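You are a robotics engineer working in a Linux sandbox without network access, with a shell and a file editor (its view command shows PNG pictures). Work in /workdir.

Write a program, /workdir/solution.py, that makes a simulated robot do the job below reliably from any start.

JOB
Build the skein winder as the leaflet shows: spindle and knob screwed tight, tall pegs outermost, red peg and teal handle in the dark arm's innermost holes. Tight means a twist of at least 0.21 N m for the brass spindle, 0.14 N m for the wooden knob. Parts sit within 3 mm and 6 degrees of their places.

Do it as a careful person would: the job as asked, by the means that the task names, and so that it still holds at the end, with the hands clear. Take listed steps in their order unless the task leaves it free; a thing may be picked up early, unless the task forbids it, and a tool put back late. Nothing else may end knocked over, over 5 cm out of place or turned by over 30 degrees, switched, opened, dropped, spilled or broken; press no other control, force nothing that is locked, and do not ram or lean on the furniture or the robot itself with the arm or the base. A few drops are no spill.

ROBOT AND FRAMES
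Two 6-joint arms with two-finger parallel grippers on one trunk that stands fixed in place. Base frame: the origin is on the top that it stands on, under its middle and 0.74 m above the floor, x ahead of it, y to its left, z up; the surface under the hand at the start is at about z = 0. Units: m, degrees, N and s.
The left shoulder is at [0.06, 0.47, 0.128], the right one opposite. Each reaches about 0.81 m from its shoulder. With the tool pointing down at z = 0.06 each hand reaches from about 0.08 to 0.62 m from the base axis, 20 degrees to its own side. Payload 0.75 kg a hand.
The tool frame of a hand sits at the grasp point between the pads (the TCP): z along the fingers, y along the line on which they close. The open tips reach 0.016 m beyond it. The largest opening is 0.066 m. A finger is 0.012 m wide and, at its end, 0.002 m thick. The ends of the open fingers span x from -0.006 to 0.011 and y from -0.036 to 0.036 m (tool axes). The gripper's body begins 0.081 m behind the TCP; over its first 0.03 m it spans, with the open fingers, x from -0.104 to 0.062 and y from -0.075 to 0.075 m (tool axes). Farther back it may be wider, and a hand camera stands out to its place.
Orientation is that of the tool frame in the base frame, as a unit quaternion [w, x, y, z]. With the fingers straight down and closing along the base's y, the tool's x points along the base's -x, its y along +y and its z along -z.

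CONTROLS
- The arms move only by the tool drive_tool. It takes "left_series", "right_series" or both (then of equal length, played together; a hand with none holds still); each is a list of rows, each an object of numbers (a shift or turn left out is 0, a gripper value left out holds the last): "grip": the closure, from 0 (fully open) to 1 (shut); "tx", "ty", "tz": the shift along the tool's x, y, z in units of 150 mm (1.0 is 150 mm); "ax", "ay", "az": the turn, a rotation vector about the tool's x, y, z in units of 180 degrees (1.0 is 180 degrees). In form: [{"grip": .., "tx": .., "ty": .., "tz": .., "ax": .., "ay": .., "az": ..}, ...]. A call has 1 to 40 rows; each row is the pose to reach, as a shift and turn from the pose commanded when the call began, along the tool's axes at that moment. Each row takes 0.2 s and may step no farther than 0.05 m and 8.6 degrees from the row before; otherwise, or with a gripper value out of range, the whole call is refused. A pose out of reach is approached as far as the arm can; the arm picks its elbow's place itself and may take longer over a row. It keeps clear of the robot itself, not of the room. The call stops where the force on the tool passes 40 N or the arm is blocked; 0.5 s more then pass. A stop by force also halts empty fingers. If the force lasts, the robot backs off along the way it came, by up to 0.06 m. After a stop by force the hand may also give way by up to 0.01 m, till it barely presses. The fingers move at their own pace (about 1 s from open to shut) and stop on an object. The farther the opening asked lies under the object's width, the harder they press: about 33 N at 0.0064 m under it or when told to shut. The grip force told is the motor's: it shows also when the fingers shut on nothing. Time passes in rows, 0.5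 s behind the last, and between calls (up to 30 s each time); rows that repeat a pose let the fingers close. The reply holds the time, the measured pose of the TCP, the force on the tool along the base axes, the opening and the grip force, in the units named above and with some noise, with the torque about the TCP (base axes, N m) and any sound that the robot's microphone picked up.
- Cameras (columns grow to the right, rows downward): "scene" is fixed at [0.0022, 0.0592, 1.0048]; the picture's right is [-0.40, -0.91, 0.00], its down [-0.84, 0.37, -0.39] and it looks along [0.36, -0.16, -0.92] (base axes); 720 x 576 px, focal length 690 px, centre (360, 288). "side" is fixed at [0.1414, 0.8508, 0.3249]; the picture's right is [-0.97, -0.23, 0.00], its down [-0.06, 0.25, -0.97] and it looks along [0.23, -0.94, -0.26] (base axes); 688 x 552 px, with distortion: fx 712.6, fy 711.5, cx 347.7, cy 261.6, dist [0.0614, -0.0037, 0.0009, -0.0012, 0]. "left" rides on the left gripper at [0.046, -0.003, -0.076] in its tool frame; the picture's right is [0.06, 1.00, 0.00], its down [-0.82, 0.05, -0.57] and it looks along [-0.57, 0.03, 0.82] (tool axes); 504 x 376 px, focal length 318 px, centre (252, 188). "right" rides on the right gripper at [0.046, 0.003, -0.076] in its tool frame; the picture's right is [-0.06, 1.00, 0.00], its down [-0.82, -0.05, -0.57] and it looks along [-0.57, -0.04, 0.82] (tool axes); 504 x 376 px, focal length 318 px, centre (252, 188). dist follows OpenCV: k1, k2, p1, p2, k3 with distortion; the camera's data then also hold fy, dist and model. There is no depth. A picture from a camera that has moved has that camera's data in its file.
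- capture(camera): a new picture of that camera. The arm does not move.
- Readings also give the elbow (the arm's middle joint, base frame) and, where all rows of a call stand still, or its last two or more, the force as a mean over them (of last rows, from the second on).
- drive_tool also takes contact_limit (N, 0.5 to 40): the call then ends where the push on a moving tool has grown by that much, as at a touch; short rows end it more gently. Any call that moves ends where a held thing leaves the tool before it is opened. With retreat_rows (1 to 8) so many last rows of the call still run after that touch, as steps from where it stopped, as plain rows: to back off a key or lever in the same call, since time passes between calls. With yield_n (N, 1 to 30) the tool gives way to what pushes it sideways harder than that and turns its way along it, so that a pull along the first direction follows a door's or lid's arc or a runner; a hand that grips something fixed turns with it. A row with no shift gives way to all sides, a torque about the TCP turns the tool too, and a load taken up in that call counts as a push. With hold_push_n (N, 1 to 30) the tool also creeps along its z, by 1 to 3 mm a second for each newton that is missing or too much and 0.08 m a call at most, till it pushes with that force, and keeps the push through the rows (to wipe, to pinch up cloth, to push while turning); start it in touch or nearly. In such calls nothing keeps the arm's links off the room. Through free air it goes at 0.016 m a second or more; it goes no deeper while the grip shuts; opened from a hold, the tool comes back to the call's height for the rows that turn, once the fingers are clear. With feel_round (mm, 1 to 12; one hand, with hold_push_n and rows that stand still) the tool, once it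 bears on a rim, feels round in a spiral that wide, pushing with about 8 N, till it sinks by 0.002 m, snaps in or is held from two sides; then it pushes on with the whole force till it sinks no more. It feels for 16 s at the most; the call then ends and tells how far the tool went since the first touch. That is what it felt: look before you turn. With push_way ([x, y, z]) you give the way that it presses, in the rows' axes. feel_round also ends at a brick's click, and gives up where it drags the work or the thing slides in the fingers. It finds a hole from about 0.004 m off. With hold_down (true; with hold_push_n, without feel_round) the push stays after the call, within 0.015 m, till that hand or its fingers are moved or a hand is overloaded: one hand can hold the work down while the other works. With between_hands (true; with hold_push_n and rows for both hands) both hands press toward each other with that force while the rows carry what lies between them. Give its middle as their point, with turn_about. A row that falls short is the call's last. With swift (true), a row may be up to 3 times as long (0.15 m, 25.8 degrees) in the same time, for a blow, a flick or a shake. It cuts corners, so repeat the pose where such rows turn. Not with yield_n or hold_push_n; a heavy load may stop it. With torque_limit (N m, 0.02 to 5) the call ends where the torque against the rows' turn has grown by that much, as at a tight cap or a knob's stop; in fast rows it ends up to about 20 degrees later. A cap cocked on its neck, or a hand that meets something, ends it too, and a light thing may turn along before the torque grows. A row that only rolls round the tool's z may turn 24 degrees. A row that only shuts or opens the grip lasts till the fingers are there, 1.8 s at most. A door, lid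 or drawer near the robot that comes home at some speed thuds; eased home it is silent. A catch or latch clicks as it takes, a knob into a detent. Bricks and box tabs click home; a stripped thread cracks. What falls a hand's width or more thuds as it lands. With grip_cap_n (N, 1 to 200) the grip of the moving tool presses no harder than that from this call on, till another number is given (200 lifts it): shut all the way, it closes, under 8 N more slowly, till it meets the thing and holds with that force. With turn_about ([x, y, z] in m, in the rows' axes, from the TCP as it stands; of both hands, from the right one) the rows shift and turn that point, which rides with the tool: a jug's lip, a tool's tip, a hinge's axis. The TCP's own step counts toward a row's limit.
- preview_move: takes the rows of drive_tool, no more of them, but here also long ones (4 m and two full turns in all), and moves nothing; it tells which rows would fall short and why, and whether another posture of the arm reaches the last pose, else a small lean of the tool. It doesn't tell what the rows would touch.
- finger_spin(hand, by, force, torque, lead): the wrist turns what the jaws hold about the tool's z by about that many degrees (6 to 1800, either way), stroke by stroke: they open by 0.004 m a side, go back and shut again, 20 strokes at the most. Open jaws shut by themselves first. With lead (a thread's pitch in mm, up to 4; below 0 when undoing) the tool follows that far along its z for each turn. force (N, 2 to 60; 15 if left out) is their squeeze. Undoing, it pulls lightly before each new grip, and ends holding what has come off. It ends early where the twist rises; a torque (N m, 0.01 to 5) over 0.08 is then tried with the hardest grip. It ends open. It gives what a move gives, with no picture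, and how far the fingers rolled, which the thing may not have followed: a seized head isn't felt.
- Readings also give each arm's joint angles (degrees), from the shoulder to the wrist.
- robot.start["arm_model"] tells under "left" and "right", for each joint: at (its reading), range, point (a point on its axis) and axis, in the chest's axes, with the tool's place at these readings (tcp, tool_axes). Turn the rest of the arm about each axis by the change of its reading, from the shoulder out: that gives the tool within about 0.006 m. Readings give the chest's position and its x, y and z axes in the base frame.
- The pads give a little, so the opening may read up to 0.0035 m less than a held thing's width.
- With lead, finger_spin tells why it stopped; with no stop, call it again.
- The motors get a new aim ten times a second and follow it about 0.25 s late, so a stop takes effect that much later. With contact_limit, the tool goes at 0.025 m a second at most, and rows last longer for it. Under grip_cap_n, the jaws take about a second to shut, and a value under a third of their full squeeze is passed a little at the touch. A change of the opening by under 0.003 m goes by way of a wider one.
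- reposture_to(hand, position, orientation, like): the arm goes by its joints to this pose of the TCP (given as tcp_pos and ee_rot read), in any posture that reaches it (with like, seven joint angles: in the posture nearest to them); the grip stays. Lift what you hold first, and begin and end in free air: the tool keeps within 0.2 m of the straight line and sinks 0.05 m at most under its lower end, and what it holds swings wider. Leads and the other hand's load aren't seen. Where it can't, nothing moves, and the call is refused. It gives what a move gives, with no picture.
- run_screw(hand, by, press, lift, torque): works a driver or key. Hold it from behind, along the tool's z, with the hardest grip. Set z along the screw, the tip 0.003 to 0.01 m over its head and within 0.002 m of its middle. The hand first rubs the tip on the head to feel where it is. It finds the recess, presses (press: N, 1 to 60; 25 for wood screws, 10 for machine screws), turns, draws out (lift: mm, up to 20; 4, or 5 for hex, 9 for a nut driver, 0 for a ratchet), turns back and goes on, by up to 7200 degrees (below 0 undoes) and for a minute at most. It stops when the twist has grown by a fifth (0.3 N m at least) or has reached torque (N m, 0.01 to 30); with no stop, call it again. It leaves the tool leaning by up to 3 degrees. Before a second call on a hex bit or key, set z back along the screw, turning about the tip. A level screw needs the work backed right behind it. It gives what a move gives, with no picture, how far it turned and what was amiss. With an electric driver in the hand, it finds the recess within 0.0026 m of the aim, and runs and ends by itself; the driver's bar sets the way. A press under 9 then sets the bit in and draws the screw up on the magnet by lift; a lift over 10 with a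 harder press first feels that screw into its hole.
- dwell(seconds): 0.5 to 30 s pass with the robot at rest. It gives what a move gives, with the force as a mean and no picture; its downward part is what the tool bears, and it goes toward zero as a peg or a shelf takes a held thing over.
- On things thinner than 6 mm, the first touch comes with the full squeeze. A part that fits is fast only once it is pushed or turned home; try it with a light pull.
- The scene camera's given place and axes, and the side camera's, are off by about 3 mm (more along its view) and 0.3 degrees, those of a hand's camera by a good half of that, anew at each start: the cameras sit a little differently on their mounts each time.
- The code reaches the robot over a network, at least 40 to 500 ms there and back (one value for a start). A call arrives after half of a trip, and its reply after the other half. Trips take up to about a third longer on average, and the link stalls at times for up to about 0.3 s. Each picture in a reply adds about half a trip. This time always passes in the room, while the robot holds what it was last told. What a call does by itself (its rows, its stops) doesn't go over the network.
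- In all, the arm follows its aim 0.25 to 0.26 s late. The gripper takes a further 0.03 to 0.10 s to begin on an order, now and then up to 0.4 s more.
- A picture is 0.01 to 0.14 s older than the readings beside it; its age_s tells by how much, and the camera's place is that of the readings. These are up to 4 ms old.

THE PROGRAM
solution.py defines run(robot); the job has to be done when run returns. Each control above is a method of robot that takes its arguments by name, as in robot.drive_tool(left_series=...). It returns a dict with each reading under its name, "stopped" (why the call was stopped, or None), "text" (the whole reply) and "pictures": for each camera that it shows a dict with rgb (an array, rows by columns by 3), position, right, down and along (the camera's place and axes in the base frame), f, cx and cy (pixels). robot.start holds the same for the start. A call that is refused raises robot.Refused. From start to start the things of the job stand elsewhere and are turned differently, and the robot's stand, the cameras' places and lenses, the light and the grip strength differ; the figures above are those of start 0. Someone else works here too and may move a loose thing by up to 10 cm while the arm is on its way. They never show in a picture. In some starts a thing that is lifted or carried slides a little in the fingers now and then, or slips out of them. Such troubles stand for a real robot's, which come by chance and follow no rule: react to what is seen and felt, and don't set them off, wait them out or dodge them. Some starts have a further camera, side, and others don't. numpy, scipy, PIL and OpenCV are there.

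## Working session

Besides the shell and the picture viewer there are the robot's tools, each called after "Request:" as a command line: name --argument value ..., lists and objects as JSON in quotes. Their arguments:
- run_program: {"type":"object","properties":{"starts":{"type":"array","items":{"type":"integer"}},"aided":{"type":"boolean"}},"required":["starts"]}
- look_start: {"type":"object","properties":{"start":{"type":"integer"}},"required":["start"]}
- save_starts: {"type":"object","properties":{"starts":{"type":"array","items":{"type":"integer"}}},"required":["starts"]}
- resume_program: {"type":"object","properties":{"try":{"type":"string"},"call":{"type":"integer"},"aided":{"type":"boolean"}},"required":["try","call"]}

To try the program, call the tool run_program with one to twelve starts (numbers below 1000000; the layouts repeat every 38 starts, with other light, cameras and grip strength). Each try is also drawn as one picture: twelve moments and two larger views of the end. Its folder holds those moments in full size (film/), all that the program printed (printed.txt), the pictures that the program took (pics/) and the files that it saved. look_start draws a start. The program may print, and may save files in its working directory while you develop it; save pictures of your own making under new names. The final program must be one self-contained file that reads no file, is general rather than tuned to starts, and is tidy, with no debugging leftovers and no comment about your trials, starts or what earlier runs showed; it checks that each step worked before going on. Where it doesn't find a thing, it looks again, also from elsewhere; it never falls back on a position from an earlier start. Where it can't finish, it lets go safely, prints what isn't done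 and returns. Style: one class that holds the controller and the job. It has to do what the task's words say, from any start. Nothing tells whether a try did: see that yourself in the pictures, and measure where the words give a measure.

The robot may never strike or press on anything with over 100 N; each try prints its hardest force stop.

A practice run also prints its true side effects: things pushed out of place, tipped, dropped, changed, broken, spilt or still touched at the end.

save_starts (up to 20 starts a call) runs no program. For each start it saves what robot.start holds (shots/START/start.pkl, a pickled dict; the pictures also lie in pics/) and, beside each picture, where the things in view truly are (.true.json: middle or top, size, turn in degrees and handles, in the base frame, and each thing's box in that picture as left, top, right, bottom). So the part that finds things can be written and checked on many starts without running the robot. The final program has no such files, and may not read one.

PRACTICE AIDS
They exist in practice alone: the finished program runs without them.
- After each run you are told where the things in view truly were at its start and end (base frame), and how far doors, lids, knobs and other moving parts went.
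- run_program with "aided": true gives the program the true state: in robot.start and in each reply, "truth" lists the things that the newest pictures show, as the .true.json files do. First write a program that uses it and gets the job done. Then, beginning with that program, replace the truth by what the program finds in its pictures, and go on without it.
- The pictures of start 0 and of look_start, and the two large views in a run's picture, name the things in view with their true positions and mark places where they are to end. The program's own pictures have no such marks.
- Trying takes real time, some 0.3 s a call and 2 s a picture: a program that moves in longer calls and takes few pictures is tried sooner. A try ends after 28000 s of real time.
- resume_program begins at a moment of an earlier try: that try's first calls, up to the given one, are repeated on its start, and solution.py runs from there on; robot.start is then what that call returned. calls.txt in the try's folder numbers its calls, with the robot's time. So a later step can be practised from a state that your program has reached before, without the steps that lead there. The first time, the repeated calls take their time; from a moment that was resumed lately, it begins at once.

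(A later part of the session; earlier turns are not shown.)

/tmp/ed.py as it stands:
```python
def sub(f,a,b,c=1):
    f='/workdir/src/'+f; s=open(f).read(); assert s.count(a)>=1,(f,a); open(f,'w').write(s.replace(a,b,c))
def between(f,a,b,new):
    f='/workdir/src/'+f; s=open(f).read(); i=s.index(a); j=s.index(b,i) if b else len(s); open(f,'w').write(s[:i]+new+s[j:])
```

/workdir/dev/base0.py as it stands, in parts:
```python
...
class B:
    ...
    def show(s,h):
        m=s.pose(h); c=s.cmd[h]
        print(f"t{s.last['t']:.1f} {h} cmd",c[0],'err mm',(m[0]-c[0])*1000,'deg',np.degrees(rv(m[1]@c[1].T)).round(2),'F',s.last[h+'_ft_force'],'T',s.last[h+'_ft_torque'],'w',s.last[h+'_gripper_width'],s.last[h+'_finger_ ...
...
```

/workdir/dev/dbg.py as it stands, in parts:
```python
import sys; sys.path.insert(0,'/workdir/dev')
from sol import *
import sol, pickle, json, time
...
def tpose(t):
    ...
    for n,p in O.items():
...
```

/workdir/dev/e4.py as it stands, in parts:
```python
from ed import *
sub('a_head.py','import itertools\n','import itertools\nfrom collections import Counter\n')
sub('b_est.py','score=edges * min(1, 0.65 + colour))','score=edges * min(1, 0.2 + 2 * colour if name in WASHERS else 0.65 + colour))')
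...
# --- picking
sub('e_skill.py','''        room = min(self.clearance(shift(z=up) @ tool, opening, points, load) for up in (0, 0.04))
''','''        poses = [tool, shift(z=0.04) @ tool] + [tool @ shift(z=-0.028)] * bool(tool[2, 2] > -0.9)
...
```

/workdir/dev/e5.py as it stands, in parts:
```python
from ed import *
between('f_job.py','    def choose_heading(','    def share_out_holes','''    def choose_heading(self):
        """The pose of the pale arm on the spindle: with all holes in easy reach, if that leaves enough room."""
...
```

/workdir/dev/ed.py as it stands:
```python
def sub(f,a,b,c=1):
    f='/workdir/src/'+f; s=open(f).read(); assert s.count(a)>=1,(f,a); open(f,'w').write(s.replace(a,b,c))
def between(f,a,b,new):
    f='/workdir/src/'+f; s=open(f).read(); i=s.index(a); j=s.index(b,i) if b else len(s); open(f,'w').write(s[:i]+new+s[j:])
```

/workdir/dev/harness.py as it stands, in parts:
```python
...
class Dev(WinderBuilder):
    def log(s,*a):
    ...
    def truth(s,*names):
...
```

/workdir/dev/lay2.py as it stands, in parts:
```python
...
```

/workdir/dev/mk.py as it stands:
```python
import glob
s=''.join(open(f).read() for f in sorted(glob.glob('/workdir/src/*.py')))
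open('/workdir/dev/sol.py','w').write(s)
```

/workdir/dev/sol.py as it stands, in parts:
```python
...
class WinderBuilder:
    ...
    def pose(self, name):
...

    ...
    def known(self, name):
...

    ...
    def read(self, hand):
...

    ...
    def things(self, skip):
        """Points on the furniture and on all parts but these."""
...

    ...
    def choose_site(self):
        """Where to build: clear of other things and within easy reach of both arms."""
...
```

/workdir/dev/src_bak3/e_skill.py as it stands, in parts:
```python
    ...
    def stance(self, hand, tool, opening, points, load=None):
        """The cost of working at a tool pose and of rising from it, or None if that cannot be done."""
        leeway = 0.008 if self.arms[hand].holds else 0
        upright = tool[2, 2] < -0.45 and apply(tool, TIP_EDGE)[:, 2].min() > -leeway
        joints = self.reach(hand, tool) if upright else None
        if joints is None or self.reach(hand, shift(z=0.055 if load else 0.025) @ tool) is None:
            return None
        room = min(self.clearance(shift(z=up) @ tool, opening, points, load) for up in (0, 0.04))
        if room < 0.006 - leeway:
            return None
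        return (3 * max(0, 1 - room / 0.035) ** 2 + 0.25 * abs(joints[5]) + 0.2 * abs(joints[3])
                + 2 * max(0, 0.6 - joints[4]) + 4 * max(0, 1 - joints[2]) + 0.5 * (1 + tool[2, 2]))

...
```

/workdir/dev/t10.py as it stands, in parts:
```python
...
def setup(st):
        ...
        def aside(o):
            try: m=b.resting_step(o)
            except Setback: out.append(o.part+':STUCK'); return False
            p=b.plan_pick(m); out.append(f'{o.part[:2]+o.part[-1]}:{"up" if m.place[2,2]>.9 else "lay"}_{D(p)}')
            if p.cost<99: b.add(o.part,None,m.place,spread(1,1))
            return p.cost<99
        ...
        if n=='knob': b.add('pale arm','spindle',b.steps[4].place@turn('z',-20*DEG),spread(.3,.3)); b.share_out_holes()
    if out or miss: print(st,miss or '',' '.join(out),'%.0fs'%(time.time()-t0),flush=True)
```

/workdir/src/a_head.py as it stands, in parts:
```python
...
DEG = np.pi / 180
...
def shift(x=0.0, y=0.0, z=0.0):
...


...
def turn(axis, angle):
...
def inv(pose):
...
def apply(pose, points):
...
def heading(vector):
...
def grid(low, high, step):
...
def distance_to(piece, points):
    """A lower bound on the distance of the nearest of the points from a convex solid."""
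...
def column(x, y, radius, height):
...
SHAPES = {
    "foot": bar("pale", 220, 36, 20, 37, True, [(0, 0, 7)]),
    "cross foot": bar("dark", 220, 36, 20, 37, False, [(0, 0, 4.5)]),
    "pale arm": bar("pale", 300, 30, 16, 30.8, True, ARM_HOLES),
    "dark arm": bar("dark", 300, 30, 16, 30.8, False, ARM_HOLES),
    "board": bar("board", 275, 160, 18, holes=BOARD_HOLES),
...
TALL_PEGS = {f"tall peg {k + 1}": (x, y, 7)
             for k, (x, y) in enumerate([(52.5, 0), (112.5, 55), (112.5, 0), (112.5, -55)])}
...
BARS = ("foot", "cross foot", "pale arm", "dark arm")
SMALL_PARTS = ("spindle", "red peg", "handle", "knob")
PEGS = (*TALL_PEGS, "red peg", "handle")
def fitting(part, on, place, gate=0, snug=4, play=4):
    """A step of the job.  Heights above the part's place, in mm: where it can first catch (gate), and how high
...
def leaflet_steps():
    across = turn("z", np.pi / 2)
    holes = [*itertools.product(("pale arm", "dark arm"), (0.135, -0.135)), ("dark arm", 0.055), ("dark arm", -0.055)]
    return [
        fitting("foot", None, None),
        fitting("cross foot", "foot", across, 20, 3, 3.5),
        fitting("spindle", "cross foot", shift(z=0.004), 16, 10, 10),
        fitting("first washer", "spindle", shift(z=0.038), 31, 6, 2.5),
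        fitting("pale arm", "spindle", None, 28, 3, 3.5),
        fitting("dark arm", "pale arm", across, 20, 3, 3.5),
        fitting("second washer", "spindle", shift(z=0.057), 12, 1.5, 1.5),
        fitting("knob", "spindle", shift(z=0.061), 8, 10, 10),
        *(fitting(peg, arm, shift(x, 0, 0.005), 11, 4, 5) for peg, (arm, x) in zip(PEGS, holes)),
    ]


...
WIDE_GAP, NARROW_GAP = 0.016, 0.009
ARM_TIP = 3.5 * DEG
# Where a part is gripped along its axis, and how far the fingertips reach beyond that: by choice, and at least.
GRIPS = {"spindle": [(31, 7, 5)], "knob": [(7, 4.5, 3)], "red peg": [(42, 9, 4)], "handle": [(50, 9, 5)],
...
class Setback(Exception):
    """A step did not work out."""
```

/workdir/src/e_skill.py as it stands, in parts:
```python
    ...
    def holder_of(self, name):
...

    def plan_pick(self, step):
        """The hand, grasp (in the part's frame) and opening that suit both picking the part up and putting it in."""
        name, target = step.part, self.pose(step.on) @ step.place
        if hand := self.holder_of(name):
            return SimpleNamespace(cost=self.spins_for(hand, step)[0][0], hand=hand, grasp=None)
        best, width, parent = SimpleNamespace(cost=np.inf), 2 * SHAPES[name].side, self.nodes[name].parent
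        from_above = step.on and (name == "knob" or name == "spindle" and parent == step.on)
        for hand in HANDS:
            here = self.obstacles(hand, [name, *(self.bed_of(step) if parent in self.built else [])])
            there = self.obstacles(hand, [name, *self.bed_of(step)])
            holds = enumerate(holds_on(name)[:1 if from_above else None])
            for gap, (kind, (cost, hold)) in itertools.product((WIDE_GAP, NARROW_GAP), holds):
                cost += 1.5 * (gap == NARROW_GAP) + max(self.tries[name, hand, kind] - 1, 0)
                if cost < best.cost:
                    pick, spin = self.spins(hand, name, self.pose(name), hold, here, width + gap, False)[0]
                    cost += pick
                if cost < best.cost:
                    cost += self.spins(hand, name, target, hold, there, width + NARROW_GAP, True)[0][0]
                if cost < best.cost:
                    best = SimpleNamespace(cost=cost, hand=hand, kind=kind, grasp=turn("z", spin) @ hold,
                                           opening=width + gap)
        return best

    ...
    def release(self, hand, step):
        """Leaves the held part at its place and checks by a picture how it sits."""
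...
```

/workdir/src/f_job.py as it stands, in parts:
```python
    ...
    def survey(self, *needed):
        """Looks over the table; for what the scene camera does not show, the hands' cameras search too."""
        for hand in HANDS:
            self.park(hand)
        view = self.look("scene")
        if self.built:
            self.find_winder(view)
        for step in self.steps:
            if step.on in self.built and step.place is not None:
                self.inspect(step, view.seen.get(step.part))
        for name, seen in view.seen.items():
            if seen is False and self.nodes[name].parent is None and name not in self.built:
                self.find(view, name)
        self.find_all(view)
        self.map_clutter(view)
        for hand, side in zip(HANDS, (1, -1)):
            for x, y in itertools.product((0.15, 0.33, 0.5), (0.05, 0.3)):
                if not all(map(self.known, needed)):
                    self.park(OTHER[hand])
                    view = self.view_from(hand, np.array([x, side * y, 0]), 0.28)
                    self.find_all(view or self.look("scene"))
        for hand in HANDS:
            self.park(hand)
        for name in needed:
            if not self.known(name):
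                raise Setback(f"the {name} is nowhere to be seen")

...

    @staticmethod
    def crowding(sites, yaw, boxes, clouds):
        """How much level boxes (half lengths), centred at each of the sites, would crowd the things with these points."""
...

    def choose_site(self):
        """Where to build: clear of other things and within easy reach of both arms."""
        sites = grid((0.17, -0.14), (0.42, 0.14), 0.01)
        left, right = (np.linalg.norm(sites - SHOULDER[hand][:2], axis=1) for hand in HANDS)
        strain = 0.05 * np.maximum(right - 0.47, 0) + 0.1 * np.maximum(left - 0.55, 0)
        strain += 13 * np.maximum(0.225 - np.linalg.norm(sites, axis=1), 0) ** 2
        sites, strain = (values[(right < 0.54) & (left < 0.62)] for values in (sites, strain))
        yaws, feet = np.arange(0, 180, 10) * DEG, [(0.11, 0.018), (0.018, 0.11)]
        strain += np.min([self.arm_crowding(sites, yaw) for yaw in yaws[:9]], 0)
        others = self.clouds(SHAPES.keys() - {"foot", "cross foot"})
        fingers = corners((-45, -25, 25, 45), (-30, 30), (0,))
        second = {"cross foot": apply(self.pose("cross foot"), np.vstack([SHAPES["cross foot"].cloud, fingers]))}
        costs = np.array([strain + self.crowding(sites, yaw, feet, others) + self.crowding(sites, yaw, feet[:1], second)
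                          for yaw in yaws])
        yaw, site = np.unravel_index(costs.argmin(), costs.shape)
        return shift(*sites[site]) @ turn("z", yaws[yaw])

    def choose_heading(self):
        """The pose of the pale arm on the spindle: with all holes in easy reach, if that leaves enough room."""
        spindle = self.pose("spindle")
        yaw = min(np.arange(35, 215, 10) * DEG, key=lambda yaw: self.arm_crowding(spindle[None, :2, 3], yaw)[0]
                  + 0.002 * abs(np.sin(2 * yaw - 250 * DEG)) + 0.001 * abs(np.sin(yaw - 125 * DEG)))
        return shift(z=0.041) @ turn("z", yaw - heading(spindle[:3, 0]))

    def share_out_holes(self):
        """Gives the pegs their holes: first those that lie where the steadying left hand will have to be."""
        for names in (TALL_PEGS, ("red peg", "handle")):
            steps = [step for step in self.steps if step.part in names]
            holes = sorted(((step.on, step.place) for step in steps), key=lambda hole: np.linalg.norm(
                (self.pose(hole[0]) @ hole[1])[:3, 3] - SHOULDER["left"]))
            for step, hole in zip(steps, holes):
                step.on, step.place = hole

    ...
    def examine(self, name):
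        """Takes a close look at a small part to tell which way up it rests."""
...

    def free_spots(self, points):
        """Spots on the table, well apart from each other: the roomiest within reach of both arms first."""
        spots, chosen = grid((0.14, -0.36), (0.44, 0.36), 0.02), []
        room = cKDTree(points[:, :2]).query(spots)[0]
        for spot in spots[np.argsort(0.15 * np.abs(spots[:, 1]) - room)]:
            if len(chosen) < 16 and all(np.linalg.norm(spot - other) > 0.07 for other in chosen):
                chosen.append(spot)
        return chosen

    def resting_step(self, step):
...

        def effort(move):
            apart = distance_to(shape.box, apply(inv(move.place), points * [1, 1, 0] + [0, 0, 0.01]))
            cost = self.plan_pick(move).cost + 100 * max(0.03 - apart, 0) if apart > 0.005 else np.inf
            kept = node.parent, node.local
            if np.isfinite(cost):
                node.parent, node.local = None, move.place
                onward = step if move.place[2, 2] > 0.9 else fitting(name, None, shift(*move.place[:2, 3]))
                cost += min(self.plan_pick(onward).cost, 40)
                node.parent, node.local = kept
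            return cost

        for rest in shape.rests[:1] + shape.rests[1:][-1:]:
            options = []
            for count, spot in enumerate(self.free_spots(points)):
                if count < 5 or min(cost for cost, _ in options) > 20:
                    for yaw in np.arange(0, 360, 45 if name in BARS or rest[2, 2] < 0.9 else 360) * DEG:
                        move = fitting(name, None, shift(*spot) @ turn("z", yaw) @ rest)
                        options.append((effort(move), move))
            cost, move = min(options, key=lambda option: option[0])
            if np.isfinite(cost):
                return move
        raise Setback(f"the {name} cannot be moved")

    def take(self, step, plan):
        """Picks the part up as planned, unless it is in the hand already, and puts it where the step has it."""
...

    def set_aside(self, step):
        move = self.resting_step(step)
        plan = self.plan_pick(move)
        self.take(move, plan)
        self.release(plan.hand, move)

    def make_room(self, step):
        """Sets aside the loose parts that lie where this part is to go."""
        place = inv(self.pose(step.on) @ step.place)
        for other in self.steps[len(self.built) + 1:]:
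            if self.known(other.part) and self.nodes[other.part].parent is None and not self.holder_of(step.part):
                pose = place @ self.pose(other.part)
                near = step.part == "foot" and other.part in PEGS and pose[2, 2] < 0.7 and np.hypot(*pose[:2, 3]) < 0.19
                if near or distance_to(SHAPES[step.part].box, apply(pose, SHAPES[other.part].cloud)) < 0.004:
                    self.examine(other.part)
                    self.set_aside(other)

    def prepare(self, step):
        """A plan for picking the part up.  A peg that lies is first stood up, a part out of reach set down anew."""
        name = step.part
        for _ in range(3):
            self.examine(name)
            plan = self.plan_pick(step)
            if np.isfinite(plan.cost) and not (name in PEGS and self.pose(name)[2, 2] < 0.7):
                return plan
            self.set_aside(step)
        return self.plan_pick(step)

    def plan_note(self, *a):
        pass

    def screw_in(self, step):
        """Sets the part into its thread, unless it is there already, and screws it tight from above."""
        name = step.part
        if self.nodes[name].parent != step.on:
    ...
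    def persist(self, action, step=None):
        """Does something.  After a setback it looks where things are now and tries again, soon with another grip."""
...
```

```bash
cd /workdir/dev; kill -- -$(cat /tmp/bash_jobs.1000/ca971376cf0e/pid); cat > t22.py <<'EOF'
from t10 import *
for st in [int(a) for a in sys.argv[1:]]:
    b=setup(st)
    if any(not b.known(n) for n in SHAPES if n!='leaflet'): print(st,'missing'); continue
    b.steps[0].place=b.choose_site(); site=b.steps[0].place[:2,3]; out=[]
    for n in ('knob','red peg','handle'): out.append('%s(%.0f,%.0f)d%.0f'%(n[0],*b.pose(n)[:2,3]*1000,np.linalg.norm(b.pose(n)[:2,3]-site)*1000))
    print(st,(site*1000).round(),*out,flush=True)
EOF
(python3 t22.py $(seq 0 2 37) > o1.txt 2>&1 &  python3 t22.py $(seq 1 2 37) > o2.txt 2>&1; wait); cat o1.txt o2.txt | sort -n
```

```text
0 [220. -34.] k(335,5)d121 r(475,-127)d272 h(213,-294)d260
1 [220.  -5.] k(402,-386)d422 r(267,-344)d342 h(484,-210)d334
2 [230.  24.] k(189,-377)d403 r(472,-447)d530 h(330,-75)d141
3 [390. -43.] k(260,-122)d152 r(91,-211)d343 h(285,15)d120
4 [230. -24.] k(441,-142)d242 r(459,-55)d231 h(220,-125)d101
5 [310. -43.] k(465,-156)d192 r(652,-271)d411 h(420,-383)d357
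6 [220. -53.] k(374,-242)d244 r(69,-168)d190 h(96,-336)d309
7 [250. -43.] k(136,-217)d208 r(398,-95)d157 h(131,-305)d287
8 [270. -24.] k(189,-258)d247 r(338,100)d142 h(117,-363)d372
9 [230.   5.] k(137,-203)d228 r(520,-262)d394 h(413,-17)d184
10 [250. -43.] k(440,-133)d210 r(359,164)d234 h(380,-14)d133
11 [230. -43.] k(201,-255)d214 r(520,-7)d292 h(532,-330)d416
12 [220. -53.] k(342,-245)d227 r(493,-12)d276 h(402,-364)d360
13 [290. -24.] k(199,-30)d91 r(155,-211)d231 h(385,-12)d96
14 [240. -43.] k(449,-196)d259 r(500,-111)d269 h(107,-78)d137
15 [220. -53.] k(559,-368)d463 r(347,-472)d438 h(416,-437)d431
16 [330.  -5.] k(218,-207)d231 r(287,-136)d138 h(277,-70)d84
17 [230.  14.] k(210,165)d152 r(569,-399)d535 h(289,-77)d109
18 [250. -43.] k(243,-161)d118 r(37,-164)d245 h(546,-298)d390
19 [220.  43.] k(202,-124)d168 r(255,-392)d437 h(262,-53)d105
20 [230. -34.] k(149,-260)d240 r(247,-123)d91 h(125,-325)d310
21 [230. -34.] k(497,-28)d267 r(336,-431)d411 h(532,-396)d472
22 [220.  14.] k(260,-73)d96 r(542,-318)d463 h(436,-450)d512
23 [230. -34.] k(167,-173)d153 r(329,-91)d114 h(320,-433)d409
24 [300. -34.] k(587,-326)d410 r(229,18)d88 h(172,-174)d190
25 [ 190. -111.] k(433,-385)d366 r(345,2)d192 h(263,-45)d98
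26 [230. -14.] k(435,-38)d206 r(239,-106)d92 h(531,-378)d472
27 [240.  14.] k(210,-265)d281 r(305,-61)d100 h(627,-332)d519
28 [270. -43.] k(440,-381)d378 r(241,-399)d357 h(576,-331)d420
29 [230.  -5.] k(270,-386)d383 r(425,104)d223 h(447,-165)d270
30 [230. -43.] k(338,-72)d112 r(450,-378)d400 h(391,-146)d191
31 [220. -53.] k(513,-177)d318 r(325,-439)d400 h(507,-310)d385
32 [280. -34.] k(344,-457)d428 r(212,-134)d121 h(148,-98)d147
33 [300. -63.] k(240,-299)d244 r(448,-49)d149 h(262,-388)d327
34 [230. -34.] k(143,-310)d290 r(394,-384)d387 h(453,-62)d225
35 [230.  -5.] k(252,-106)d104 r(220,-221)d216 h(144,-186)d201
36 [320. -53.] k(200,-41)d121 r(563,-371)d400 h(344,35)d91
37 [350. -14.] k(287,-418)d408 r(180,-48)d173 h(269,-88)d109
```

```bash
cd /workdir/dev; cat > e6.py <<'EOF'
from ed import *
sub('a_head.py','fitting("pale arm", "spindle", None, 28, 3, 3.5)','fitting("pale arm", "spindle", shift(z=0.041), 28, 3, 3.5)')
sub('a_head.py','ARM_TIP = 3.5 * DEG\n','ARM_TIP, ARM_SWEEP = 3.5 * DEG, 0.18\n')
sub('e_skill.py','name, target = step.part, self.pose(step.on) @ step.place\n        if hand','name, target = step.part, self.target(step)\n        if hand')
sub('e_skill.py','''    def plan_pick(''','''    def target(self, step):
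        """Where the part is to end, also if what bears it is not in place yet."""
        bearer = next((other for other in self.steps if other.part == step.on and step.on not in self.built), None)
        return (self.target(bearer) if bearer else self.pose(step.on)) @ step.place

    def plan_pick(''')
sub('f_job.py','if step.on in self.built and step.place is not None:','if step.on in self.built:')
between('f_job.py','    @staticmethod\n    def crowding','    def choose_site','''    def crowding(self, sites, yaw, boxes, clouds):
        """How much level boxes (half lengths) at each of the sites would crowd the things that these clouds show."""
        total = 0
        for name, cloud in clouds.items():
            cloud = cloud[cloud[:, 2] < 0.16]
            cloud = cloud[np.unique(np.round(cloud[:, :2] / 0.008) @ [1, 1000], return_index=True)[1]]
            local = np.abs((cloud[:, :2] - sites[:, None]) @ turn("z", yaw)[:2, :2])
            room = np.min([np.linalg.norm(np.maximum(local - box, 0), axis=2).min(1) for box in boxes], 0)
            moving = 0.02 if name in BARS else 0.05 if name == "spindle" else 0.3
            total += np.maximum(0.03 - room, 0) ** 2 / 0.03 + moving * (room < 0.006)
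        return total

    def clouds(self, names):
        clouds = {name: apply(self.pose(name), SHAPES[name].cloud) for name in names if self.known(name)}
        return {**clouds, "room": np.vstack([self.fixtures, self.clutter])}

    def arm_crowding(self, sites, yaw):
        """How ill a heading suits the winder's arms, which turn some way along with the knob.

        They are to keep clear of things, and to end with no hole at the far side from the right shoulder."""
        clouds, boxes = self.clouds(("leaflet", *TALL_PEGS)), [(0.16, 0.025), (0.025, 0.16)]
        return (sum(self.crowding(sites, yaw - drag, boxes, clouds) for drag in (0, 25 * DEG)) / 2
                + 0.002 * abs(np.sin(2 * (yaw - ARM_HEADING))))

''')
sub('a_head.py','ARM_TIP, ARM_SWEEP = 3.5 * DEG, 0.18\n','ARM_TIP, ARM_HEADING, ARM_SWEEP = 3.5 * DEG, 125 * DEG, 0.18\n')
sub('f_job.py','''        others = self.clouds(SHAPES.keys() - {"foot", "cross foot"})
''','''        strain += sum(0.002 * (np.linalg.norm(sites - self.pose(name)[:2, 3], axis=1) < ARM_SWEEP)
                      for name in SMALL_PARTS[1:])
        others = self.clouds(SHAPES.keys() - {"foot", "cross foot", *SMALL_PARTS[1:]})
''')
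between('f_job.py','    def choose_heading(','    def share_out_holes','''    def choose_heading(self):
        """The pose of the pale arm on the spindle."""
        spindle = self.pose("spindle")
        yaw = min(ARM_HEADING + np.arange(-90, 90, 10) * DEG,
                  key=lambda yaw: self.arm_crowding(spindle[None, :2, 3], yaw)[0] + 0.0005 * abs(yaw - ARM_HEADING))
        return shift(z=0.041) @ turn("z", yaw - heading(spindle[:3, 0]))

''')
between('f_job.py','    def free_spots(','        def effort(move)','''    def free_spots(self, points, origin):
        """Spots on the table, well apart from each other: first those that have room and are near the origin."""
        spots, chosen = grid((0.12, -0.44), (0.52, 0.4), 0.02), []
        room = np.minimum(cKDTree(points[:, :2]).query(spots)[0], 0.07)
        for spot in spots[np.argsort(0.1 * np.linalg.norm(spots - origin, axis=1) - room)]:
            if len(chosen) < 14 and all(np.linalg.norm(spot - other) > 0.07 for other in chosen):
                chosen.append(spot)
        return chosen

    def resting_step(self, step):
        """A move to a free spot from which the part is easier to put in, or nearer the right way up; or None."""
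        name, node, shape = step.part, self.nodes[step.part], SHAPES[step.part]
        if not self.holder_of(name) and np.isinf(self.plan_pick(fitting(name, None, self.pose(name))).cost):
            return None
        points, site = self.things([name]), (self.pose("foot") if self.built else self.steps[0].place)[:2, 3]
        if name != "foot":
            points = np.vstack([points, *(column(*site, radius, 0.01) for radius in np.arange(0.015, 0.17, 0.03))])
        spots = self.free_spots(points, (site + self.pose(name)[:2, 3]) / 2)

''')
sub('f_job.py','enumerate(self.free_spots(points))','enumerate(spots)')
sub('f_job.py','''        raise Setback(f"the {name} cannot be moved")
''','''        return None
''')
between('f_job.py','    def set_aside(','    def plan_note','''    def set_aside(self, step):
        """Puts the part down at a free spot; tells whether there was a way to."""
        move = self.resting_step(step)
        if move:
            plan = self.plan_pick(move)
            self.take(move, plan)
            self.release(plan.hand, move)
        return bool(move)

    def make_room(self, step):
        """Sets aside the loose parts that lie where this bar is to go, or where the winder's arms will sweep."""
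        place = inv(self.target(step))
        for other in self.steps[len(self.built) + 1:]:
            name = other.part
            if self.known(name) and self.nodes[name].parent is None and not self.holder_of(step.part):
                pose = place @ self.pose(name)
                blocks = distance_to(SHAPES[step.part].box, apply(pose, SHAPES[name].cloud)) < 0.004
                if blocks or name in (*PEGS, "knob") and np.hypot(*pose[:2, 3]) < ARM_SWEEP:
                    self.examine(name)
                    if not self.set_aside(other) and blocks:
                        raise Setback(f"the {name} is in the way")

    def prepare(self, step):
        """A plan for picking the part up.  A peg that lies is first stood up, a part out of reach set down anew."""
        name = step.part
        for _ in range(3):
            self.examine(name)
            plan = self.plan_pick(step)
            lies = name in PEGS and self.pose(name)[2, 2] < 0.7
            if np.isfinite(plan.cost) and not lies or not self.set_aside(step):
                return plan
        return self.plan_pick(step)

''')
EOF
python3 e6.py; python3 mk.py; python3 - <<'EOF'
s=open('t10.py').read()
s=s.replace("            try: m=b.resting_step(o)\n            except Setback: out","            m=b.resting_step(o)\n            if not m: out").replace("{D(p)}')\n            if p.cost<99: b.add","{D(p)}@{m.place[0,3]*100:.0f},{m.place[1,3]*100:.0f}')\n            if p.cost<99: b.add").replace("print(st,miss or '',","print(st,miss or '',(b.pose('foot')[:2,3]*100).round(),round(heading(b.pose('pale arm')[:3,0])/DEG)%180,")
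open('t10.py','w').write(s)
EOF
(timeout 560 python3 t10.py 0 2 4 8 10 14 16 20 26 36 > o1.txt 2>&1 & timeout 560 python3 t10.py 3 5 13 17 19 23 25 27 37 > o2.txt 2>&1; wait); cat o1.txt o2.txt | sort -n
```

```text
0  [31. -2.] 65 knb:up_l0n/0.1@12,20 ta2:r24/2.8 reg:r24/2.9 24s
2  [23.  1.] 105 hae:up_r0n/0.2@28,-38 pam:l0/2.9 knb:lay_r-132/11.3@44,12 knb:up_l-36/4.7@28,26 ta3:r24/2.3 79s
3  [34. -1.] 105 knb:up_r0n/0.1@14,-14 hae:up_r-48n/4.4@12,8 ta1:r24/2.4 ta3:r24/2.8 31s
4  [22. -5.] 105 hae:up_r0n/-0.1@34,-44 24s
5  [31. -4.] 105 dam:l0/3.0 knb:up_r-24/5.1@12,-20 reg:r36/5.3 44s
8  [27. -2.] 105 reg:up_l0n/0.2@12,16 hae:r-36/5.3 24s
10  [25. -4.] 105 hae:up_l12n/0.5@44,10 19s
13  [23. -3.] 105 knb:up_l0n/-0.0@12,16 hae:up_r12n/0.4@30,-38 36s
14  [28. -2.] 105 knb:up_r-12/4.5@16,-24 hae:r24/3.4 44s
16  [27. -3.] 105 reg:up_r0n/-0.1@28,-44 hae:up_r0n/-0.1@42,-42 40s
17  [22. -5.] 105 hae:up_r0n/0.4@44,-14 23s
19  [22. -5.] 105 knb:up_r0n/0.1@36,-44 hae:up_r0n/0.3@48,-16 spe:r-36/4.0 reg:lay_r-84/5.7@33,-45 reg:up_r-48/5.0@34,-44 51s
20  [23. -3.] 105 reg:up_r0n/0.0@24,-40 hae:r24/2.9 25s
23  [27. -2.] 105 reg:up_r0n/0.6@44,-16 25s
25  [22. -5.] 105 reg:up_l0n/0.2@40,16 hae:up_r0n/0.2@34,-42 fot:l-15/4.3 35s
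26  [23. -3.] 105 reg:up_r0n/-0.0@28,-40 23s
27 ['leaflet'] [23. -4.] 105 reg:up_r0n/-0.0@34,-38 crt:l0/2.3 hae:r36/5.4 48s
36 ['leaflet'] [25. -4.] 105 knb:up_l0n/1.2@12,22 hae:up_l0n/0.1@40,12 ta4:pressNONE hae:pressNONE 36s
37  [22. -5.] 105 reg:up_l0n/0.2@20,18 hae:up_l12n/1.0@12,16 knb:lay_r-132/7.9@44,4 knb:up_l-36/4.8@32,16 79s
```

```bash
cd /workdir/dev; python3 - <<'EOF'
from ed import *
between('f_job.py','    def prepare(','    def plan_note','''    def prepare(self, step):
        """A plan for picking the part up; one that lies badly for that is first set down anew."""
        name = step.part
        for _ in range(3):
            self.examine(name)
            plan = self.plan_pick(step)
            loose_peg = name in PEGS and self.nodes[name].parent is None
            awkward = np.isinf(plan.cost) or loose_peg and plan.grasp[2, 2] > -np.cos(30 * DEG)
            if not awkward or not self.set_aside(step):
                return plan
        return self.plan_pick(step)

''')
EOF
python3 mk.py; cat > /workdir/solution.py <<'EOF'
import sys; sys.path.insert(0,'/workdir/dev')
from harness import *
@guarded
def run(b):
    b.persist(lambda: b.survey(*SHAPES.keys() - {"leaflet"}))
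    b.persist(b.calibrate)
    b.steps[0].place=b.choose_site()
    for name in ('handle','red peg','tall peg 2'):
        step=[s for s in b.steps if s.part==name][0]
        def lay():
            if b.pose(name)[2,2]<.7: return
            pts=b.things([name]); best=None
            for spot in b.free_spots(pts,np.array([.3,-.1]))[:2]:
                for yaw in b.random.uniform(0,6.28,4):
                    m=fitting(name,None,shift(*spot)@turn('z',yaw)@SHAPES[name].rests[-1]); p=b.plan_pick(m)
                    if best is None or p.cost<best[0].cost: best=p,m
            b.take(best[1],best[0]); b.release(best[0].hand,best[1])
        def up():
            for k in range(3):
                b.examine(name)
                if b.pose(name)[2,2]>.9: break
                if not b.set_aside(step): b.log('STUCK'); break
            b.log('DONE',name,b.pose(name)[2,2]); b.truth(name.rstrip(' 2'))
        b.persist(lay,step); b.persist(up,step)
EOF
```

```text
(no output)
```

Request:
run_program --starts '[3,19]' --aided true

```text
start 3: the program ran to its end; ended at 566 s after 256 calls; force stops 0; side effects: none; picture: runs/038_start3/film.png
truly, at the start (base frame, m): winder foot middle [0.368, -0.023, 0.01], turned -90.0 degrees; cross foot middle [0.466, 0.08, 0.01], turned 106.0 degrees; nylon washer middle [0.28, -0.223, 0.028], turned -90.0 degrees; nylon washer middle [0.28, -0.293, 0.028], turned -90.0 degrees; pale arm middle [0.216, 0.075, 0.008], turned -96.0 degrees; dark arm middle [0.279, 0.329, 0.008], turned -14.0 degrees; tall peg middle [0.493, -0.203, 0.057], turned -90.0 degrees; tall peg middle [0.493, -0.258, 0.057], turned -90.0 degrees; tall peg middle [0.493, -0.313, 0.057], turned -90.0 degrees; tall peg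 middle [0.433, -0.258, 0.057], turned -90.0 degrees; red peg middle [0.091, -0.211, 0.024], turned 106.0 degrees; teal handle middle [0.289, -0.021, 0.011], turned -4.0 degrees; brass spindle middle [0.537, -0.375, 0.034], turned 143.0 degrees; wooden knob middle [0.26, -0.122, 0.01], turned 154.0 degrees; yellow bird middle [0.388, 0.503, 0.04], turned -90.0 degrees; slotted arch middle [0.443, 0.477, 0.035], turned -90.0 degrees
truly, at the end (base frame, m): winder foot middle [0.368, -0.023, 0.01], turned -90.0 degrees; cross foot middle [0.466, 0.08, 0.01], turned 106.0 degrees; nylon washer middle [0.28, -0.223, 0.028], turned -90.0 degrees; nylon washer middle [0.28, -0.293, 0.028], turned -90.0 degrees; pale arm middle [0.216, 0.075, 0.008], turned -96.0 degrees; dark arm middle [0.279, 0.329, 0.008], turned -14.0 degrees; tall peg middle [0.121, -0.06, 0.05], turned 140.0 degrees; tall peg middle [0.493, -0.258, 0.057], turned -90.0 degrees; tall peg middle [0.493, -0.313, 0.057], turned -90.0 degrees; tall peg middle [0.433, -0.258, 0.057], turned -90.0 degrees; red peg middle [0.139, -0.137, 0.024], turned -133.0 degrees; teal handle middle [0.121, 0.081, 0.034], turned -119.0 degrees; brass spindle middle [0.537, -0.375, 0.034], turned 143.0 degrees; wooden knob middle [0.26, -0.122, 0.01], turned 154.0 degrees; roof frame middle [0.298, 0.477, 0.025], turned -90.0 degrees; yellow bird middle [0.388, 0.503, 0.04], turned -90.0 degrees

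start 19: the program ran to its end; ended at 617 s after 303 calls; force stops 0; side effects: none; picture: runs/038_start19/film.png
truly, at the start (base frame, m): winder foot middle [0.424, 0.021, 0.01], turned -129.0 degrees; cross foot middle [0.288, 0.155, 0.01], turned 0.0 degrees; nylon washer middle [0.205, -0.285, 0.028], turned -73.0 degrees; nylon washer middle [0.225, -0.352, 0.028], turned -73.0 degrees; pale arm middle [0.397, 0.215, 0.008], turned -4.0 degrees; dark arm middle [0.437, 0.328, 0.008], turned -15.0 degrees; tall peg middle [0.404, -0.205, 0.057], turned -73.0 degrees; tall peg middle [0.42, -0.257, 0.057], turned -73.0 degrees; tall peg middle [0.435, -0.31, 0.057], turned -73.0 degrees; tall peg middle [0.362, -0.275, 0.057], turned -73.0 degrees; red peg middle [0.257, -0.415, 0.007], turned 34.0 degrees; teal handle middle [0.262, -0.053, 0.034], turned 149.0 degrees; brass spindle middle [0.605, -0.344, 0.034], turned -36.0 degrees; wooden knob middle [0.202, -0.124, 0.01], turned -160.0 degrees; yellow bird middle [0.388, 0.503, 0.04], turned -90.0 degrees; slotted arch middle [0.443, 0.477, 0.035], turned -90.0 degrees
truly, at the end (base frame, m): winder foot middle [0.424, 0.021, 0.01], turned -129.0 degrees; cross foot middle [0.288, 0.155, 0.01], turned 0.0 degrees; nylon washer middle [0.205, -0.285, 0.028], turned -73.0 degrees; nylon washer middle [0.225, -0.352, 0.028], turned -73.0 degrees; pale arm middle [0.397, 0.215, 0.008], turned -4.0 degrees; dark arm middle [0.437, 0.328, 0.008], turned -15.0 degrees; tall peg middle [0.476, -0.158, 0.05], turned -78.0 degrees; tall peg middle [0.42, -0.257, 0.057], turned -73.0 degrees; tall peg middle [0.435, -0.31, 0.057], turned -73.0 degrees; tall peg middle [0.362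, -0.275, 0.057], turned -73.0 degrees; red peg middle [0.459, -0.08, 0.024], turned 134.0 degrees; teal handle middle [0.359, -0.438, 0.034], turned 54.0 degrees; brass spindle middle [0.605, -0.344, 0.034], turned -36.0 degrees; wooden knob middle [0.202, -0.124, 0.01], turned -160.0 degrees; peg board middle [0.312, -0.29, 0.013], turned -73.0 degrees; roof frame middle [0.298, 0.477, 0.025], turned -90.0 degrees
```

```bash
cd /workdir/dev; W=110 ./sm 038_start | cut -c1-420
```

```text
== /workdir/runs/038_start19/

33 PART handle l -48 z55 g16 c3.2 REST | 57 H 4.2 8.4 z1.2 r0 -0 0 P1 | 74 S 1.7 -0.2 z-0.1 r-1 -0 0 P7 | 81 released 3.4 -1.8 z-0.8 r2 3 1 P-8 | 
86 PART handle r -48 z55 g16 c3.0 REST | 107 H 2.2 1.8 z8.0 r0 -2 0 P-1 | 118 S 0.9 0.4 z0.6 r0 -2 0 P6 | 123 released -0.2 0.1 z0.0 r0 0 0 P-6 | 125 DONE handle 0.9999982746396698 | 126 TRUE [('andle', [0.359, -0.438, 0.034], 54.0, 0)] | 
129 PART red peg r -84 z43 g16 c5.5 REST | 145 H -11.1 0.1 z2.2 r0 0 -0 P-0 | 155 S 0.4 0.5 z-0.0 r0 0 -0 P5 | 160 released 0.0 0.5 z0.3 r0 0 -0 P-8 | 
162 PART red peg r -48 z50 g16 c5.6 REST | 189 H 0.3 1.3 z7.4 r0 0 -0 P0 | 196 S 3.6 -1.4 z-0.1 r-1 -1 0 P6 | 203 released 2.1 -1.5 z0.0 r0 0 -0 P-7 | 206 DONE red peg 0.9999930345447645 | 207 TRUE [('d peg', [0.459, -0.08, 0.024], 134.0, 0)] | 
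207 PART tall peg 2 r -60 z99 g16 c4.1 REST | 225 H 0.6 10.3 z-2.7 r0 0 -0 P-1 | 239 S 0.5 -1.6 z-0.3 r-1 -0 -1 P8 | 244 released 4.8 0.0 z-0.2 r0 1 0 P-9 | 
246 PART tall peg 2 r -60 z99 g16 c4.5 REST | 248 SETBACK the tall peg 2 is not where it was  | 
254 PART tall peg 2 r -48 z101 g16 c5.5 REST | 279 H 0.2 2.0 z12.7 r0 0 0 P0 | 292 S 1.2 -0.1 z1.2 r-1 -1 0 P5 | 300 released -3.0 -2.2 z0.0 r0 0 0 P-6 | 302 DONE tall peg 2 0.9999607500039649 | 303 TRUE [('l peg', [0.476, -0.158, 0.05], -78.0, 3), ('l peg', [0.42, -0.257, 0.057], -73.0, 0), ('l peg', [0 | 
== /workdir/runs/038_start3/

35 PART handle r -48 z57 g16 c6.1 REST | 38 SETBACK the handle is not where it was  | 
45 PART handle r -48 z55 g16 c4.4 REST | 64 H 0.8 0.3 z7.8 r-0 -0 -0 P-0 | 77 S 0.2 -0.8 z1.6 r-0 -0 -0 P5 | 85 released 1.0 -1.8 z0.0 r0 0 -0 P-7 | 90 DONE handle 0.9999984881534775 | 91 TRUE [('andle', [0.121, 0.081, 0.034], -119.0, 0)] | 
91 PART red peg r -48 z50 g16 c4.2 REST | 112 H 5.2 6.8 z-1.0 r-0 -0 0 P-1 | 120 S -0.6 0.9 z0.2 r-1 1 -0 P16 | 127 released -1.1 0.6 z-0.1 r0 0 0 P-9 | 
129 PART red peg r -48 z50 g16 c4.5 REST | 154 H 1.1 1.4 z8.6 r1 0 -0 P-1 | 162 S -0.4 -0.1 z-0.0 r-1 -0 1 P6 | 167 released -1.5 2.3 z0.0 r0 0 1 P-7 | 169 DONE red peg 0.9999911702833739 | 170 TRUE [('d peg', [0.139, -0.137, 0.024], -133.0, 0)] | 
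170 PART tall peg 2 r -48 z61 g16 c5.9 REST | 188 H -4.4 3.1 z1.1 r-0 0 -0 P1 | 201 S 0.1 1.0 z0.4 r0 -0 0 P10 | 207 released 2.7 1.6 z0.1 r-0 0 0 P-9 | 
209 PART tall peg 2 r -48 z61 g16 c6.1 REST | 231 H -1.0 -0.8 z9.2 r-0 0 -0 P-0 | 245 S 0.7 0.2 z0.5 r1 -1 -0 P9 | 252 released 0.8 0.1 z0.0 r0 0 0 P-6 | 255 DONE tall peg 2 0.9999992711045136 | 256 TRUE [('l peg', [0.121, -0.06, 0.05], 140.0, 0), ('l peg', [0.493, -0.258, 0.057], -90.0, 0), ('l peg', [0 | 
```

```bash
cd /workdir/dev; cat > wrap.py <<'EOF'
import sys; sys.path.insert(0,'/workdir/dev')
from harness import *
@guarded
def run(b):
    b.watch=True
    b.run()
EOF
cp wrap.py ../solution.py
```

```text
(no output)
```

Request:
run_program --starts '[10,24]' --aided true

```text
start 10: the program ran to its end; ended at 1299 s after 955 calls; force stops 1, the hardest at 40 N; side effects: none; picture: runs/039_start10/film.png
truly, at the start (base frame, m): winder foot middle [0.316, 0.003, 0.01], turned -91.0 degrees; cross foot middle [0.215, 0.093, 0.01], turned -107.0 degrees; nylon washer middle [0.229, -0.25, 0.028], turned -99.0 degrees; nylon washer middle [0.218, -0.319, 0.028], turned -99.0 degrees; pale arm middle [0.381, 0.342, 0.008], turned -2.0 degrees; dark arm middle [0.308, 0.273, 0.008], turned -1.0 degrees; tall peg middle [0.443, -0.266, 0.057], turned -99.0 degrees; tall peg middle [0.434, -0.32, 0.057], turned -99.0 degrees; tall peg middle [0.425, -0.374, 0.057], turned -99.0 degrees; tall peg middle [0.375, -0.31, 0.057], turned -99.0 degrees; red peg middle [0.359, 0.164, 0.024], turned -127.0 degrees; teal handle middle [0.38, -0.014, 0.034], turned -124.0 degrees; brass spindle middle [0.055, -0.11, 0.034], turned -29.0 degrees; wooden knob middle [0.44, -0.133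, 0.01], turned 123.0 degrees; slotted arch middle [0.393, 0.477, 0.035], turned -90.0 degrees; yellow bird middle [0.338, 0.503, 0.04], turned -90.0 degrees
truly, at the end (base frame, m): winder foot middle [0.217, -0.07, 0.01], turned 24.0 degrees; cross foot middle [0.217, -0.07, 0.01], turned -66.0 degrees; nylon washer middle [0.218, -0.07, 0.043], turned -47.0 degrees; nylon washer middle [0.217, -0.07, 0.062], turned -47.0 degrees; pale arm middle [0.217, -0.07, 0.053], turned -63.0 degrees; dark arm middle [0.217, -0.07, 0.053], turned 27.0 degrees; tall peg middle [0.338, -0.009, 0.099], turned -129.0 degrees; tall peg middle [0.434, -0.32, 0.057], turned -99.0 degrees; tall peg middle [0.425, -0.374, 0.057], turned -99.0 degrees; tall peg middle [0.156, 0.05, 0.099], turned 29.0 degrees; red peg middle [0.359, 0.164, 0.024], turned -127.0 degrees; teal handle middle [0.441, -0.04, 0.034], turned -125.0 degrees; brass spindle middle [0.217, -0.07, 0.038], turned 129.0 degrees; wooden knob middle [0.217, -0.07, 0.075], turned 101.0 degrees; skein winder leaflet middle [0.588, -0.028, 0.133], turned -90.0 degrees; peg board middle [0.323, -0.302, 0.013], turned -99.0 degrees
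Gave up, as the left arm was stopped on its way: it is out of reach. Not in place: tall peg 3, tall peg 4, red peg, handle.

start 24: the program ran to its end; ended at 1761 s after 1053 calls; force stops 0; side effects: none; picture: runs/039_start24/film.png
truly, at the start (base frame, m): winder foot middle [0.203, -0.093, 0.01], turned -10.0 degrees; cross foot middle [0.42, 0.066, 0.01], turned -53.0 degrees; nylon washer middle [0.262, -0.22, 0.028], turned -88.0 degrees; nylon washer middle [0.265, -0.29, 0.028], turned -88.0 degrees; pale arm middle [0.357, 0.226, 0.008], turned -4.0 degrees; dark arm middle [0.333, 0.316, 0.008], turned 3.0 degrees; tall peg middle [0.474, -0.191, 0.057], turned -88.0 degrees; tall peg middle [0.476, -0.246, 0.057], turned -88.0 degrees; tall peg middle [0.479, -0.301, 0.057], turned -88.0 degrees; tall peg middle [0.416, -0.249, 0.057], turned -88.0 degrees; red peg middle [0.229, 0.018, 0.024], turned -50.0 degrees; teal handle middle [0.172, -0.174, 0.034], turned 36.0 degrees; brass spindle middle [0.438, -0.362, 0.034], turned 138.0 degrees; wooden knob middle [0.587, -0.326, 0.01], turned -72.0 degrees; yellow bird middle [0.388, 0.503, 0.04], turned -90.0 degrees; slotted arch middle [0.443, 0.477, 0.035], turned -90.0 degrees
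truly, at the end (base frame, m): winder foot middle [0.272, -0.02, 0.01], turned -1.0 degrees; cross foot middle [0.272, -0.021, 0.01], turned -91.0 degrees; nylon washer middle [0.273, -0.021, 0.043], turned -57.0 degrees; nylon washer middle [0.272, -0.021, 0.062], turned -54.0 degrees; pale arm middle [0.272, -0.021, 0.053], turned -57.0 degrees; dark arm middle [0.273, -0.021, 0.053], turned -147.0 degrees; tall peg middle [0.386, 0.053, 0.099], turned 3.0 degrees; tall peg middle [0.476, -0.246, 0.057], turned -88.0 degrees; tall peg middle [0.479, -0.301, 0.057], turned -88.0 degrees; tall peg middle [0.2, 0.094, 0.099], turned -6.0 degrees; red peg middle [0.46, 0.14, 0.024], turned -50.0 degrees; teal handle middle [0.172, -0.174, 0.034], turned 36.0 degrees; brass spindle middle [0.272, -0.02, 0.038], turned 170.0 degrees; wooden knob middle [0.272, -0.02, 0.075], turned -23.0 degrees; peg board middle [0.364, -0.251, 0.013], turned -88.0 degrees; skein winder leaflet middle [0.635, -0.046, 0.133], turned -89.0 degrees
Gave up, as the left arm was stopped on its way: it is out of reach. Not in place: tall peg 3, tall peg 4, red peg, handle.
```

```bash
cd /workdir/dev; for r in 039_start10 039_start24; do n=$(grep -m1 'PART tall peg 1' ../runs/$r/log.txt | cut -d' ' -f1); W=110 ./sm $r $n | cut -c1-900; done; grep -h "out of reach" ../runs/039*/calls.log | cut -c1-220 | sort | uniq -c | sort -rn | head -20
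```

```text
== /workdir/runs/039_start10/
767 released -0.1 0.0 z1.0 r0 -0 -0 P-8 | 767 DONE knob t=1071 | 
767 PART tall peg 1 r 0 z100 g16 c0.2  | 786 H 2.2 -0.2 z17.7 r-0 -0 -0 P-1 | 802 S -2.4 -0.8 z1.8 r1 1 -1 P2 | 803 L -3.8 -1.8 z11.1 r-0 -3 -1 P2 | 810 H 0.7 0.9 z20.0 r1 1 -0 P-4 | 841 S 0.2 0.6 z1.6 r1 2 -0 P0 | 842 L -0.2 0.4 z1.3 r0 2 0 P0 | 845 released 0.5 -0.3 z0.7 r-2 -0 -0 P-7 | 847 CALM 1 0 | 847 DONE tall peg 1 t=1158 | 
847 PART tall peg 2 r 0 z61 g16 c1.1  | 859 steady l dark -112 c4.1 gap65 lean25  | 870 pressed z54.8 P9.7  | 876 H 1.1 0.1 z19.1 r0 0 -0 P-5 | 913 S -1.1 -3.0 z1.5 r-1 1 -0 P1 | 914 L -0.1 0.3 z0.3 r2 1 -1 P1 | 917 released -0.1 0.1 z-0.0 r-2 -1 0 P0 | 924 stir 0.072  | 927 CALM 1 1 | 927 DONE tall peg 2 t=1264 | 
927 PART tall peg 3 r 0 z100 g16 c0.1  | 928 STOP it is out of reach | 929 STOP it is out of reach | 930 STOP it is out of reach | 930 SETBACK the left arm was stopped on its way: it is out of reach  | 931 STOP it is out of reach | 932 STOP it is out of reach | 933 STOP it is out of reach | 933 SETBACK the left arm was stopped on its way: it is out of reach  | 934 STOP it is out of reach | 935 STOP it is out of reach | 936 STOP it is out of reach | 936 SETBACK the left arm was stopped on its way: it is out of reach  | 937 STOP it is out of reach | 938 STOP it is out of reach | 939 STOP it is out of reach | 939 SETBACK the left arm was stopped on its way: it is out of reach  | 940 STOP it is out of reach | 941 STOP it is out of reach | 942 STOP it is out of reach | 942 SETBACK the left arm was stopped on its way: it is out of reach  | 943 STOP it is out of reach | 944 STOP it is out of re
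== /workdir/runs/039_start24/
822 released -0.3 0.6 z-1.4 r0 -0 -0 P-7 | 822 DONE knob t=1406 | 
822 PART tall peg 1 r 12 z61 g16 c1.1  | 845 H -3.3 -1.3 z13.2 r-0 1 -0 P-6 | 880 S -0.7 0.4 z1.5 r-0 1 0 P2 | 881 L -0.5 0.0 z0.6 r-0 1 -0 P2 | 884 released 1.3 -0.2 z2.2 r1 -1 0 P-1 | 886 CALM 1 0 | 886 DONE tall peg 1 t=1494 | 
886 PART tall peg 2 r 24 z36 g16 c2.2  | 907 steady l pale -75 c3.6 gap74 lean60  | 916 pressed z58.8 P7.5  | 923 H -0.2 -0.0 z21.3 r0 0 -0 P-2 | 966 S -0.4 0.5 z1.4 r1 1 0 P1 | 967 L 0.1 0.4 z2.8 r1 1 0 P1 | 970 released 0.0 -0.1 z0.3 r-1 -0 -0 P0 | 976 stir 0.693  | 984 pressed z58.7 P8.5  | 990 stir 0.291  | 1000 pressed z58.5 P8.7  | 1006 stir 0.366  | 1015 pressed z58.2 P10.0  | 1021 stir 0.218  | 1024 CALM 1 1 | 1024 DONE tall peg 2 t=1711 | 
1024 PART tall peg 3 r 0 z100 g16 c0.1  | 1025 STOP it is out of reach | 1026 STOP it is out of reach | 1027 STOP it is out of reach | 1027 SETBACK the left arm was stopped on its way: it is out of reach  | 1028 STOP it is out of reach | 1029 STOP it is out of reach | 1030 STOP it is out of reach | 1030 SETBACK the left arm was stopped on its way: it is out of reach  | 1031 STOP it is out of reach | 1032 STOP it is out of reach | 1033 STOP it is out of reach | 1033 SETBACK the left arm was stopped on its way: it is out of reach  | 1034 STOP it is out of reach | 1035 STOP it is out of reach | 1036 STOP it is out of reach | 1036 SETBACK the left arm was stopped on its way: it is out of reach  | 1037 STOP it is out of reach | 1038 STOP it is out of reach | 1039 STOP it is out of reach | 1039 SETBACK the left arm was stopped on its way: it is out of reach  | 1040 STOP it is out of reach | 10
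     14 left hand out of reach, approached as far as the arm can: row 2 (row 2: the arm would meet the other arm; short by 0.032 m and 3.0 degrees)
     12 left hand out of reach, approached as far as the arm can: row 2 (row 2: the arm would meet the other arm; short by 0.026 m and 4.0 degrees)
     11 left hand out of reach, approached as far as the arm can: row 2 (row 2: the arm would meet the other arm; short by 0.031 m and 3.0 degrees)
      7 left hand out of reach, approached as far as the arm can: row 2 (row 2: the arm would meet the other arm; short by 0.027 m and 4.0 degrees)
      3 left hand out of reach, approached as far as the arm can: row 2 (row 2: the arm would meet the other arm; short by 0.028 m and 4.0 degrees)
      2 left hand out of reach, approached as far as the arm can: row 2 (row 2: the arm would meet the other arm; short by 0.029 m and 4.0 degrees)
      1 left hand out of reach, approached as far as the arm can: row 9 (row 9: the arm would meet the other arm; short by 0.016 m and 2.0 degrees)
      1 left hand out of reach, approached as far as the arm can: row 6 (row 6: the arm would meet the other arm; short by 0.009 m and 1.0 degrees)
      1 left hand out of reach, approached as far as the arm can: row 2 (row 2: the arm would meet the other arm; short by 0.033 m and 3.0 degrees)
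      1 left hand out of reach, approached as far as the arm can: row 2 (row 2: the arm would meet the other arm; short by 0.026 m and 3.0 degrees)
      1 left hand out of reach, approached as far as the arm can: row 2 (row 2: the arm would meet the other arm; short by 0.024 m and 4.0 degrees)
```

```bash
ps aux --sort=-%cpu | head -6 | cut -c1-200; cd /workdir/runs; for r in 039_start10 039_start24 038_start3 036_start13; do echo $r; ls -l --time-style=+%H:%M:%S $r/state_*.pkl $r/o_0001* $r/log.txt 2>/dev/null | awk '{print $6,$7}' | sort | tr '\n' ' ' | sed "s#$r/##g; s/state_//g; s/.pkl//g"; echo; done; uptime
```

```text
USER       PID %CPU %MEM    VSZ   RSS TTY      STAT START   TIME COMMAND
root      7210  0.4  0.0      0     0 ?        I    03:08   1:06 [kdamond.0]
root         1  0.2  0.2  62892 12104 ?        S<Ll Dec21   1:47 /process_api --firecracker-init --addr 0.0.0.0:2024 --max-ws-buffer-size 32768 --block-local-connections --log-vsock-port 5002 --contro
root        41  0.0  0.0      0     0 ?        SN   Dec21   0:19 [khugepaged]
root       437  0.0  0.0   5568  1076 ?        Sl   Dec21   0:09 line_io_tools/binary_backend --uid 1000 --gid 1000 --startup-timeout 60 --env {"AWS_CA_BUNDLE": "/etc/ssl/certs/ca-certificates.crt", "
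039_start10
06:14:21 foot 06:15:46 cross_foot 06:22:20 spindle 06:23:59 first_washer 06:27:15 pale_arm 06:29:23 dark_arm 06:32:03 second_washer 06:42:17 knob 06:44:44 tall_peg_1 06:50:02 tall_peg_2 06:51:21 log.txt 
039_start24
06:16:23 foot 06:18:10 cross_foot 06:25:06 spindle 06:27:17 first_washer 06:29:46 pale_arm 06:32:16 dark_arm 06:35:14 second_washer 06:49:52 knob 06:51:56 tall_peg_1 07:00:13 tall_peg_2 07:01:37 log.txt 
038_start3
06:07:49 log.txt 
036_start13
03:27:03 foot 03:29:42 cross_foot 03:35:28 spindle 03:37:18 first_washer 03:39:39 pale_arm 03:42:12 dark_arm 03:45:10 second_washer 03:54:05 knob 03:55:39 tall_peg_1 03:57:28 tall_peg_2 03:58:54 tall_peg_3 04:00:15 tall_peg_4 04:10:54 red_peg 04:15:39 handle 04:16:50 log.txt 
 07:03:14 up 12:00,  0 users,  load average: 0.08, 0.04, 0.07
```

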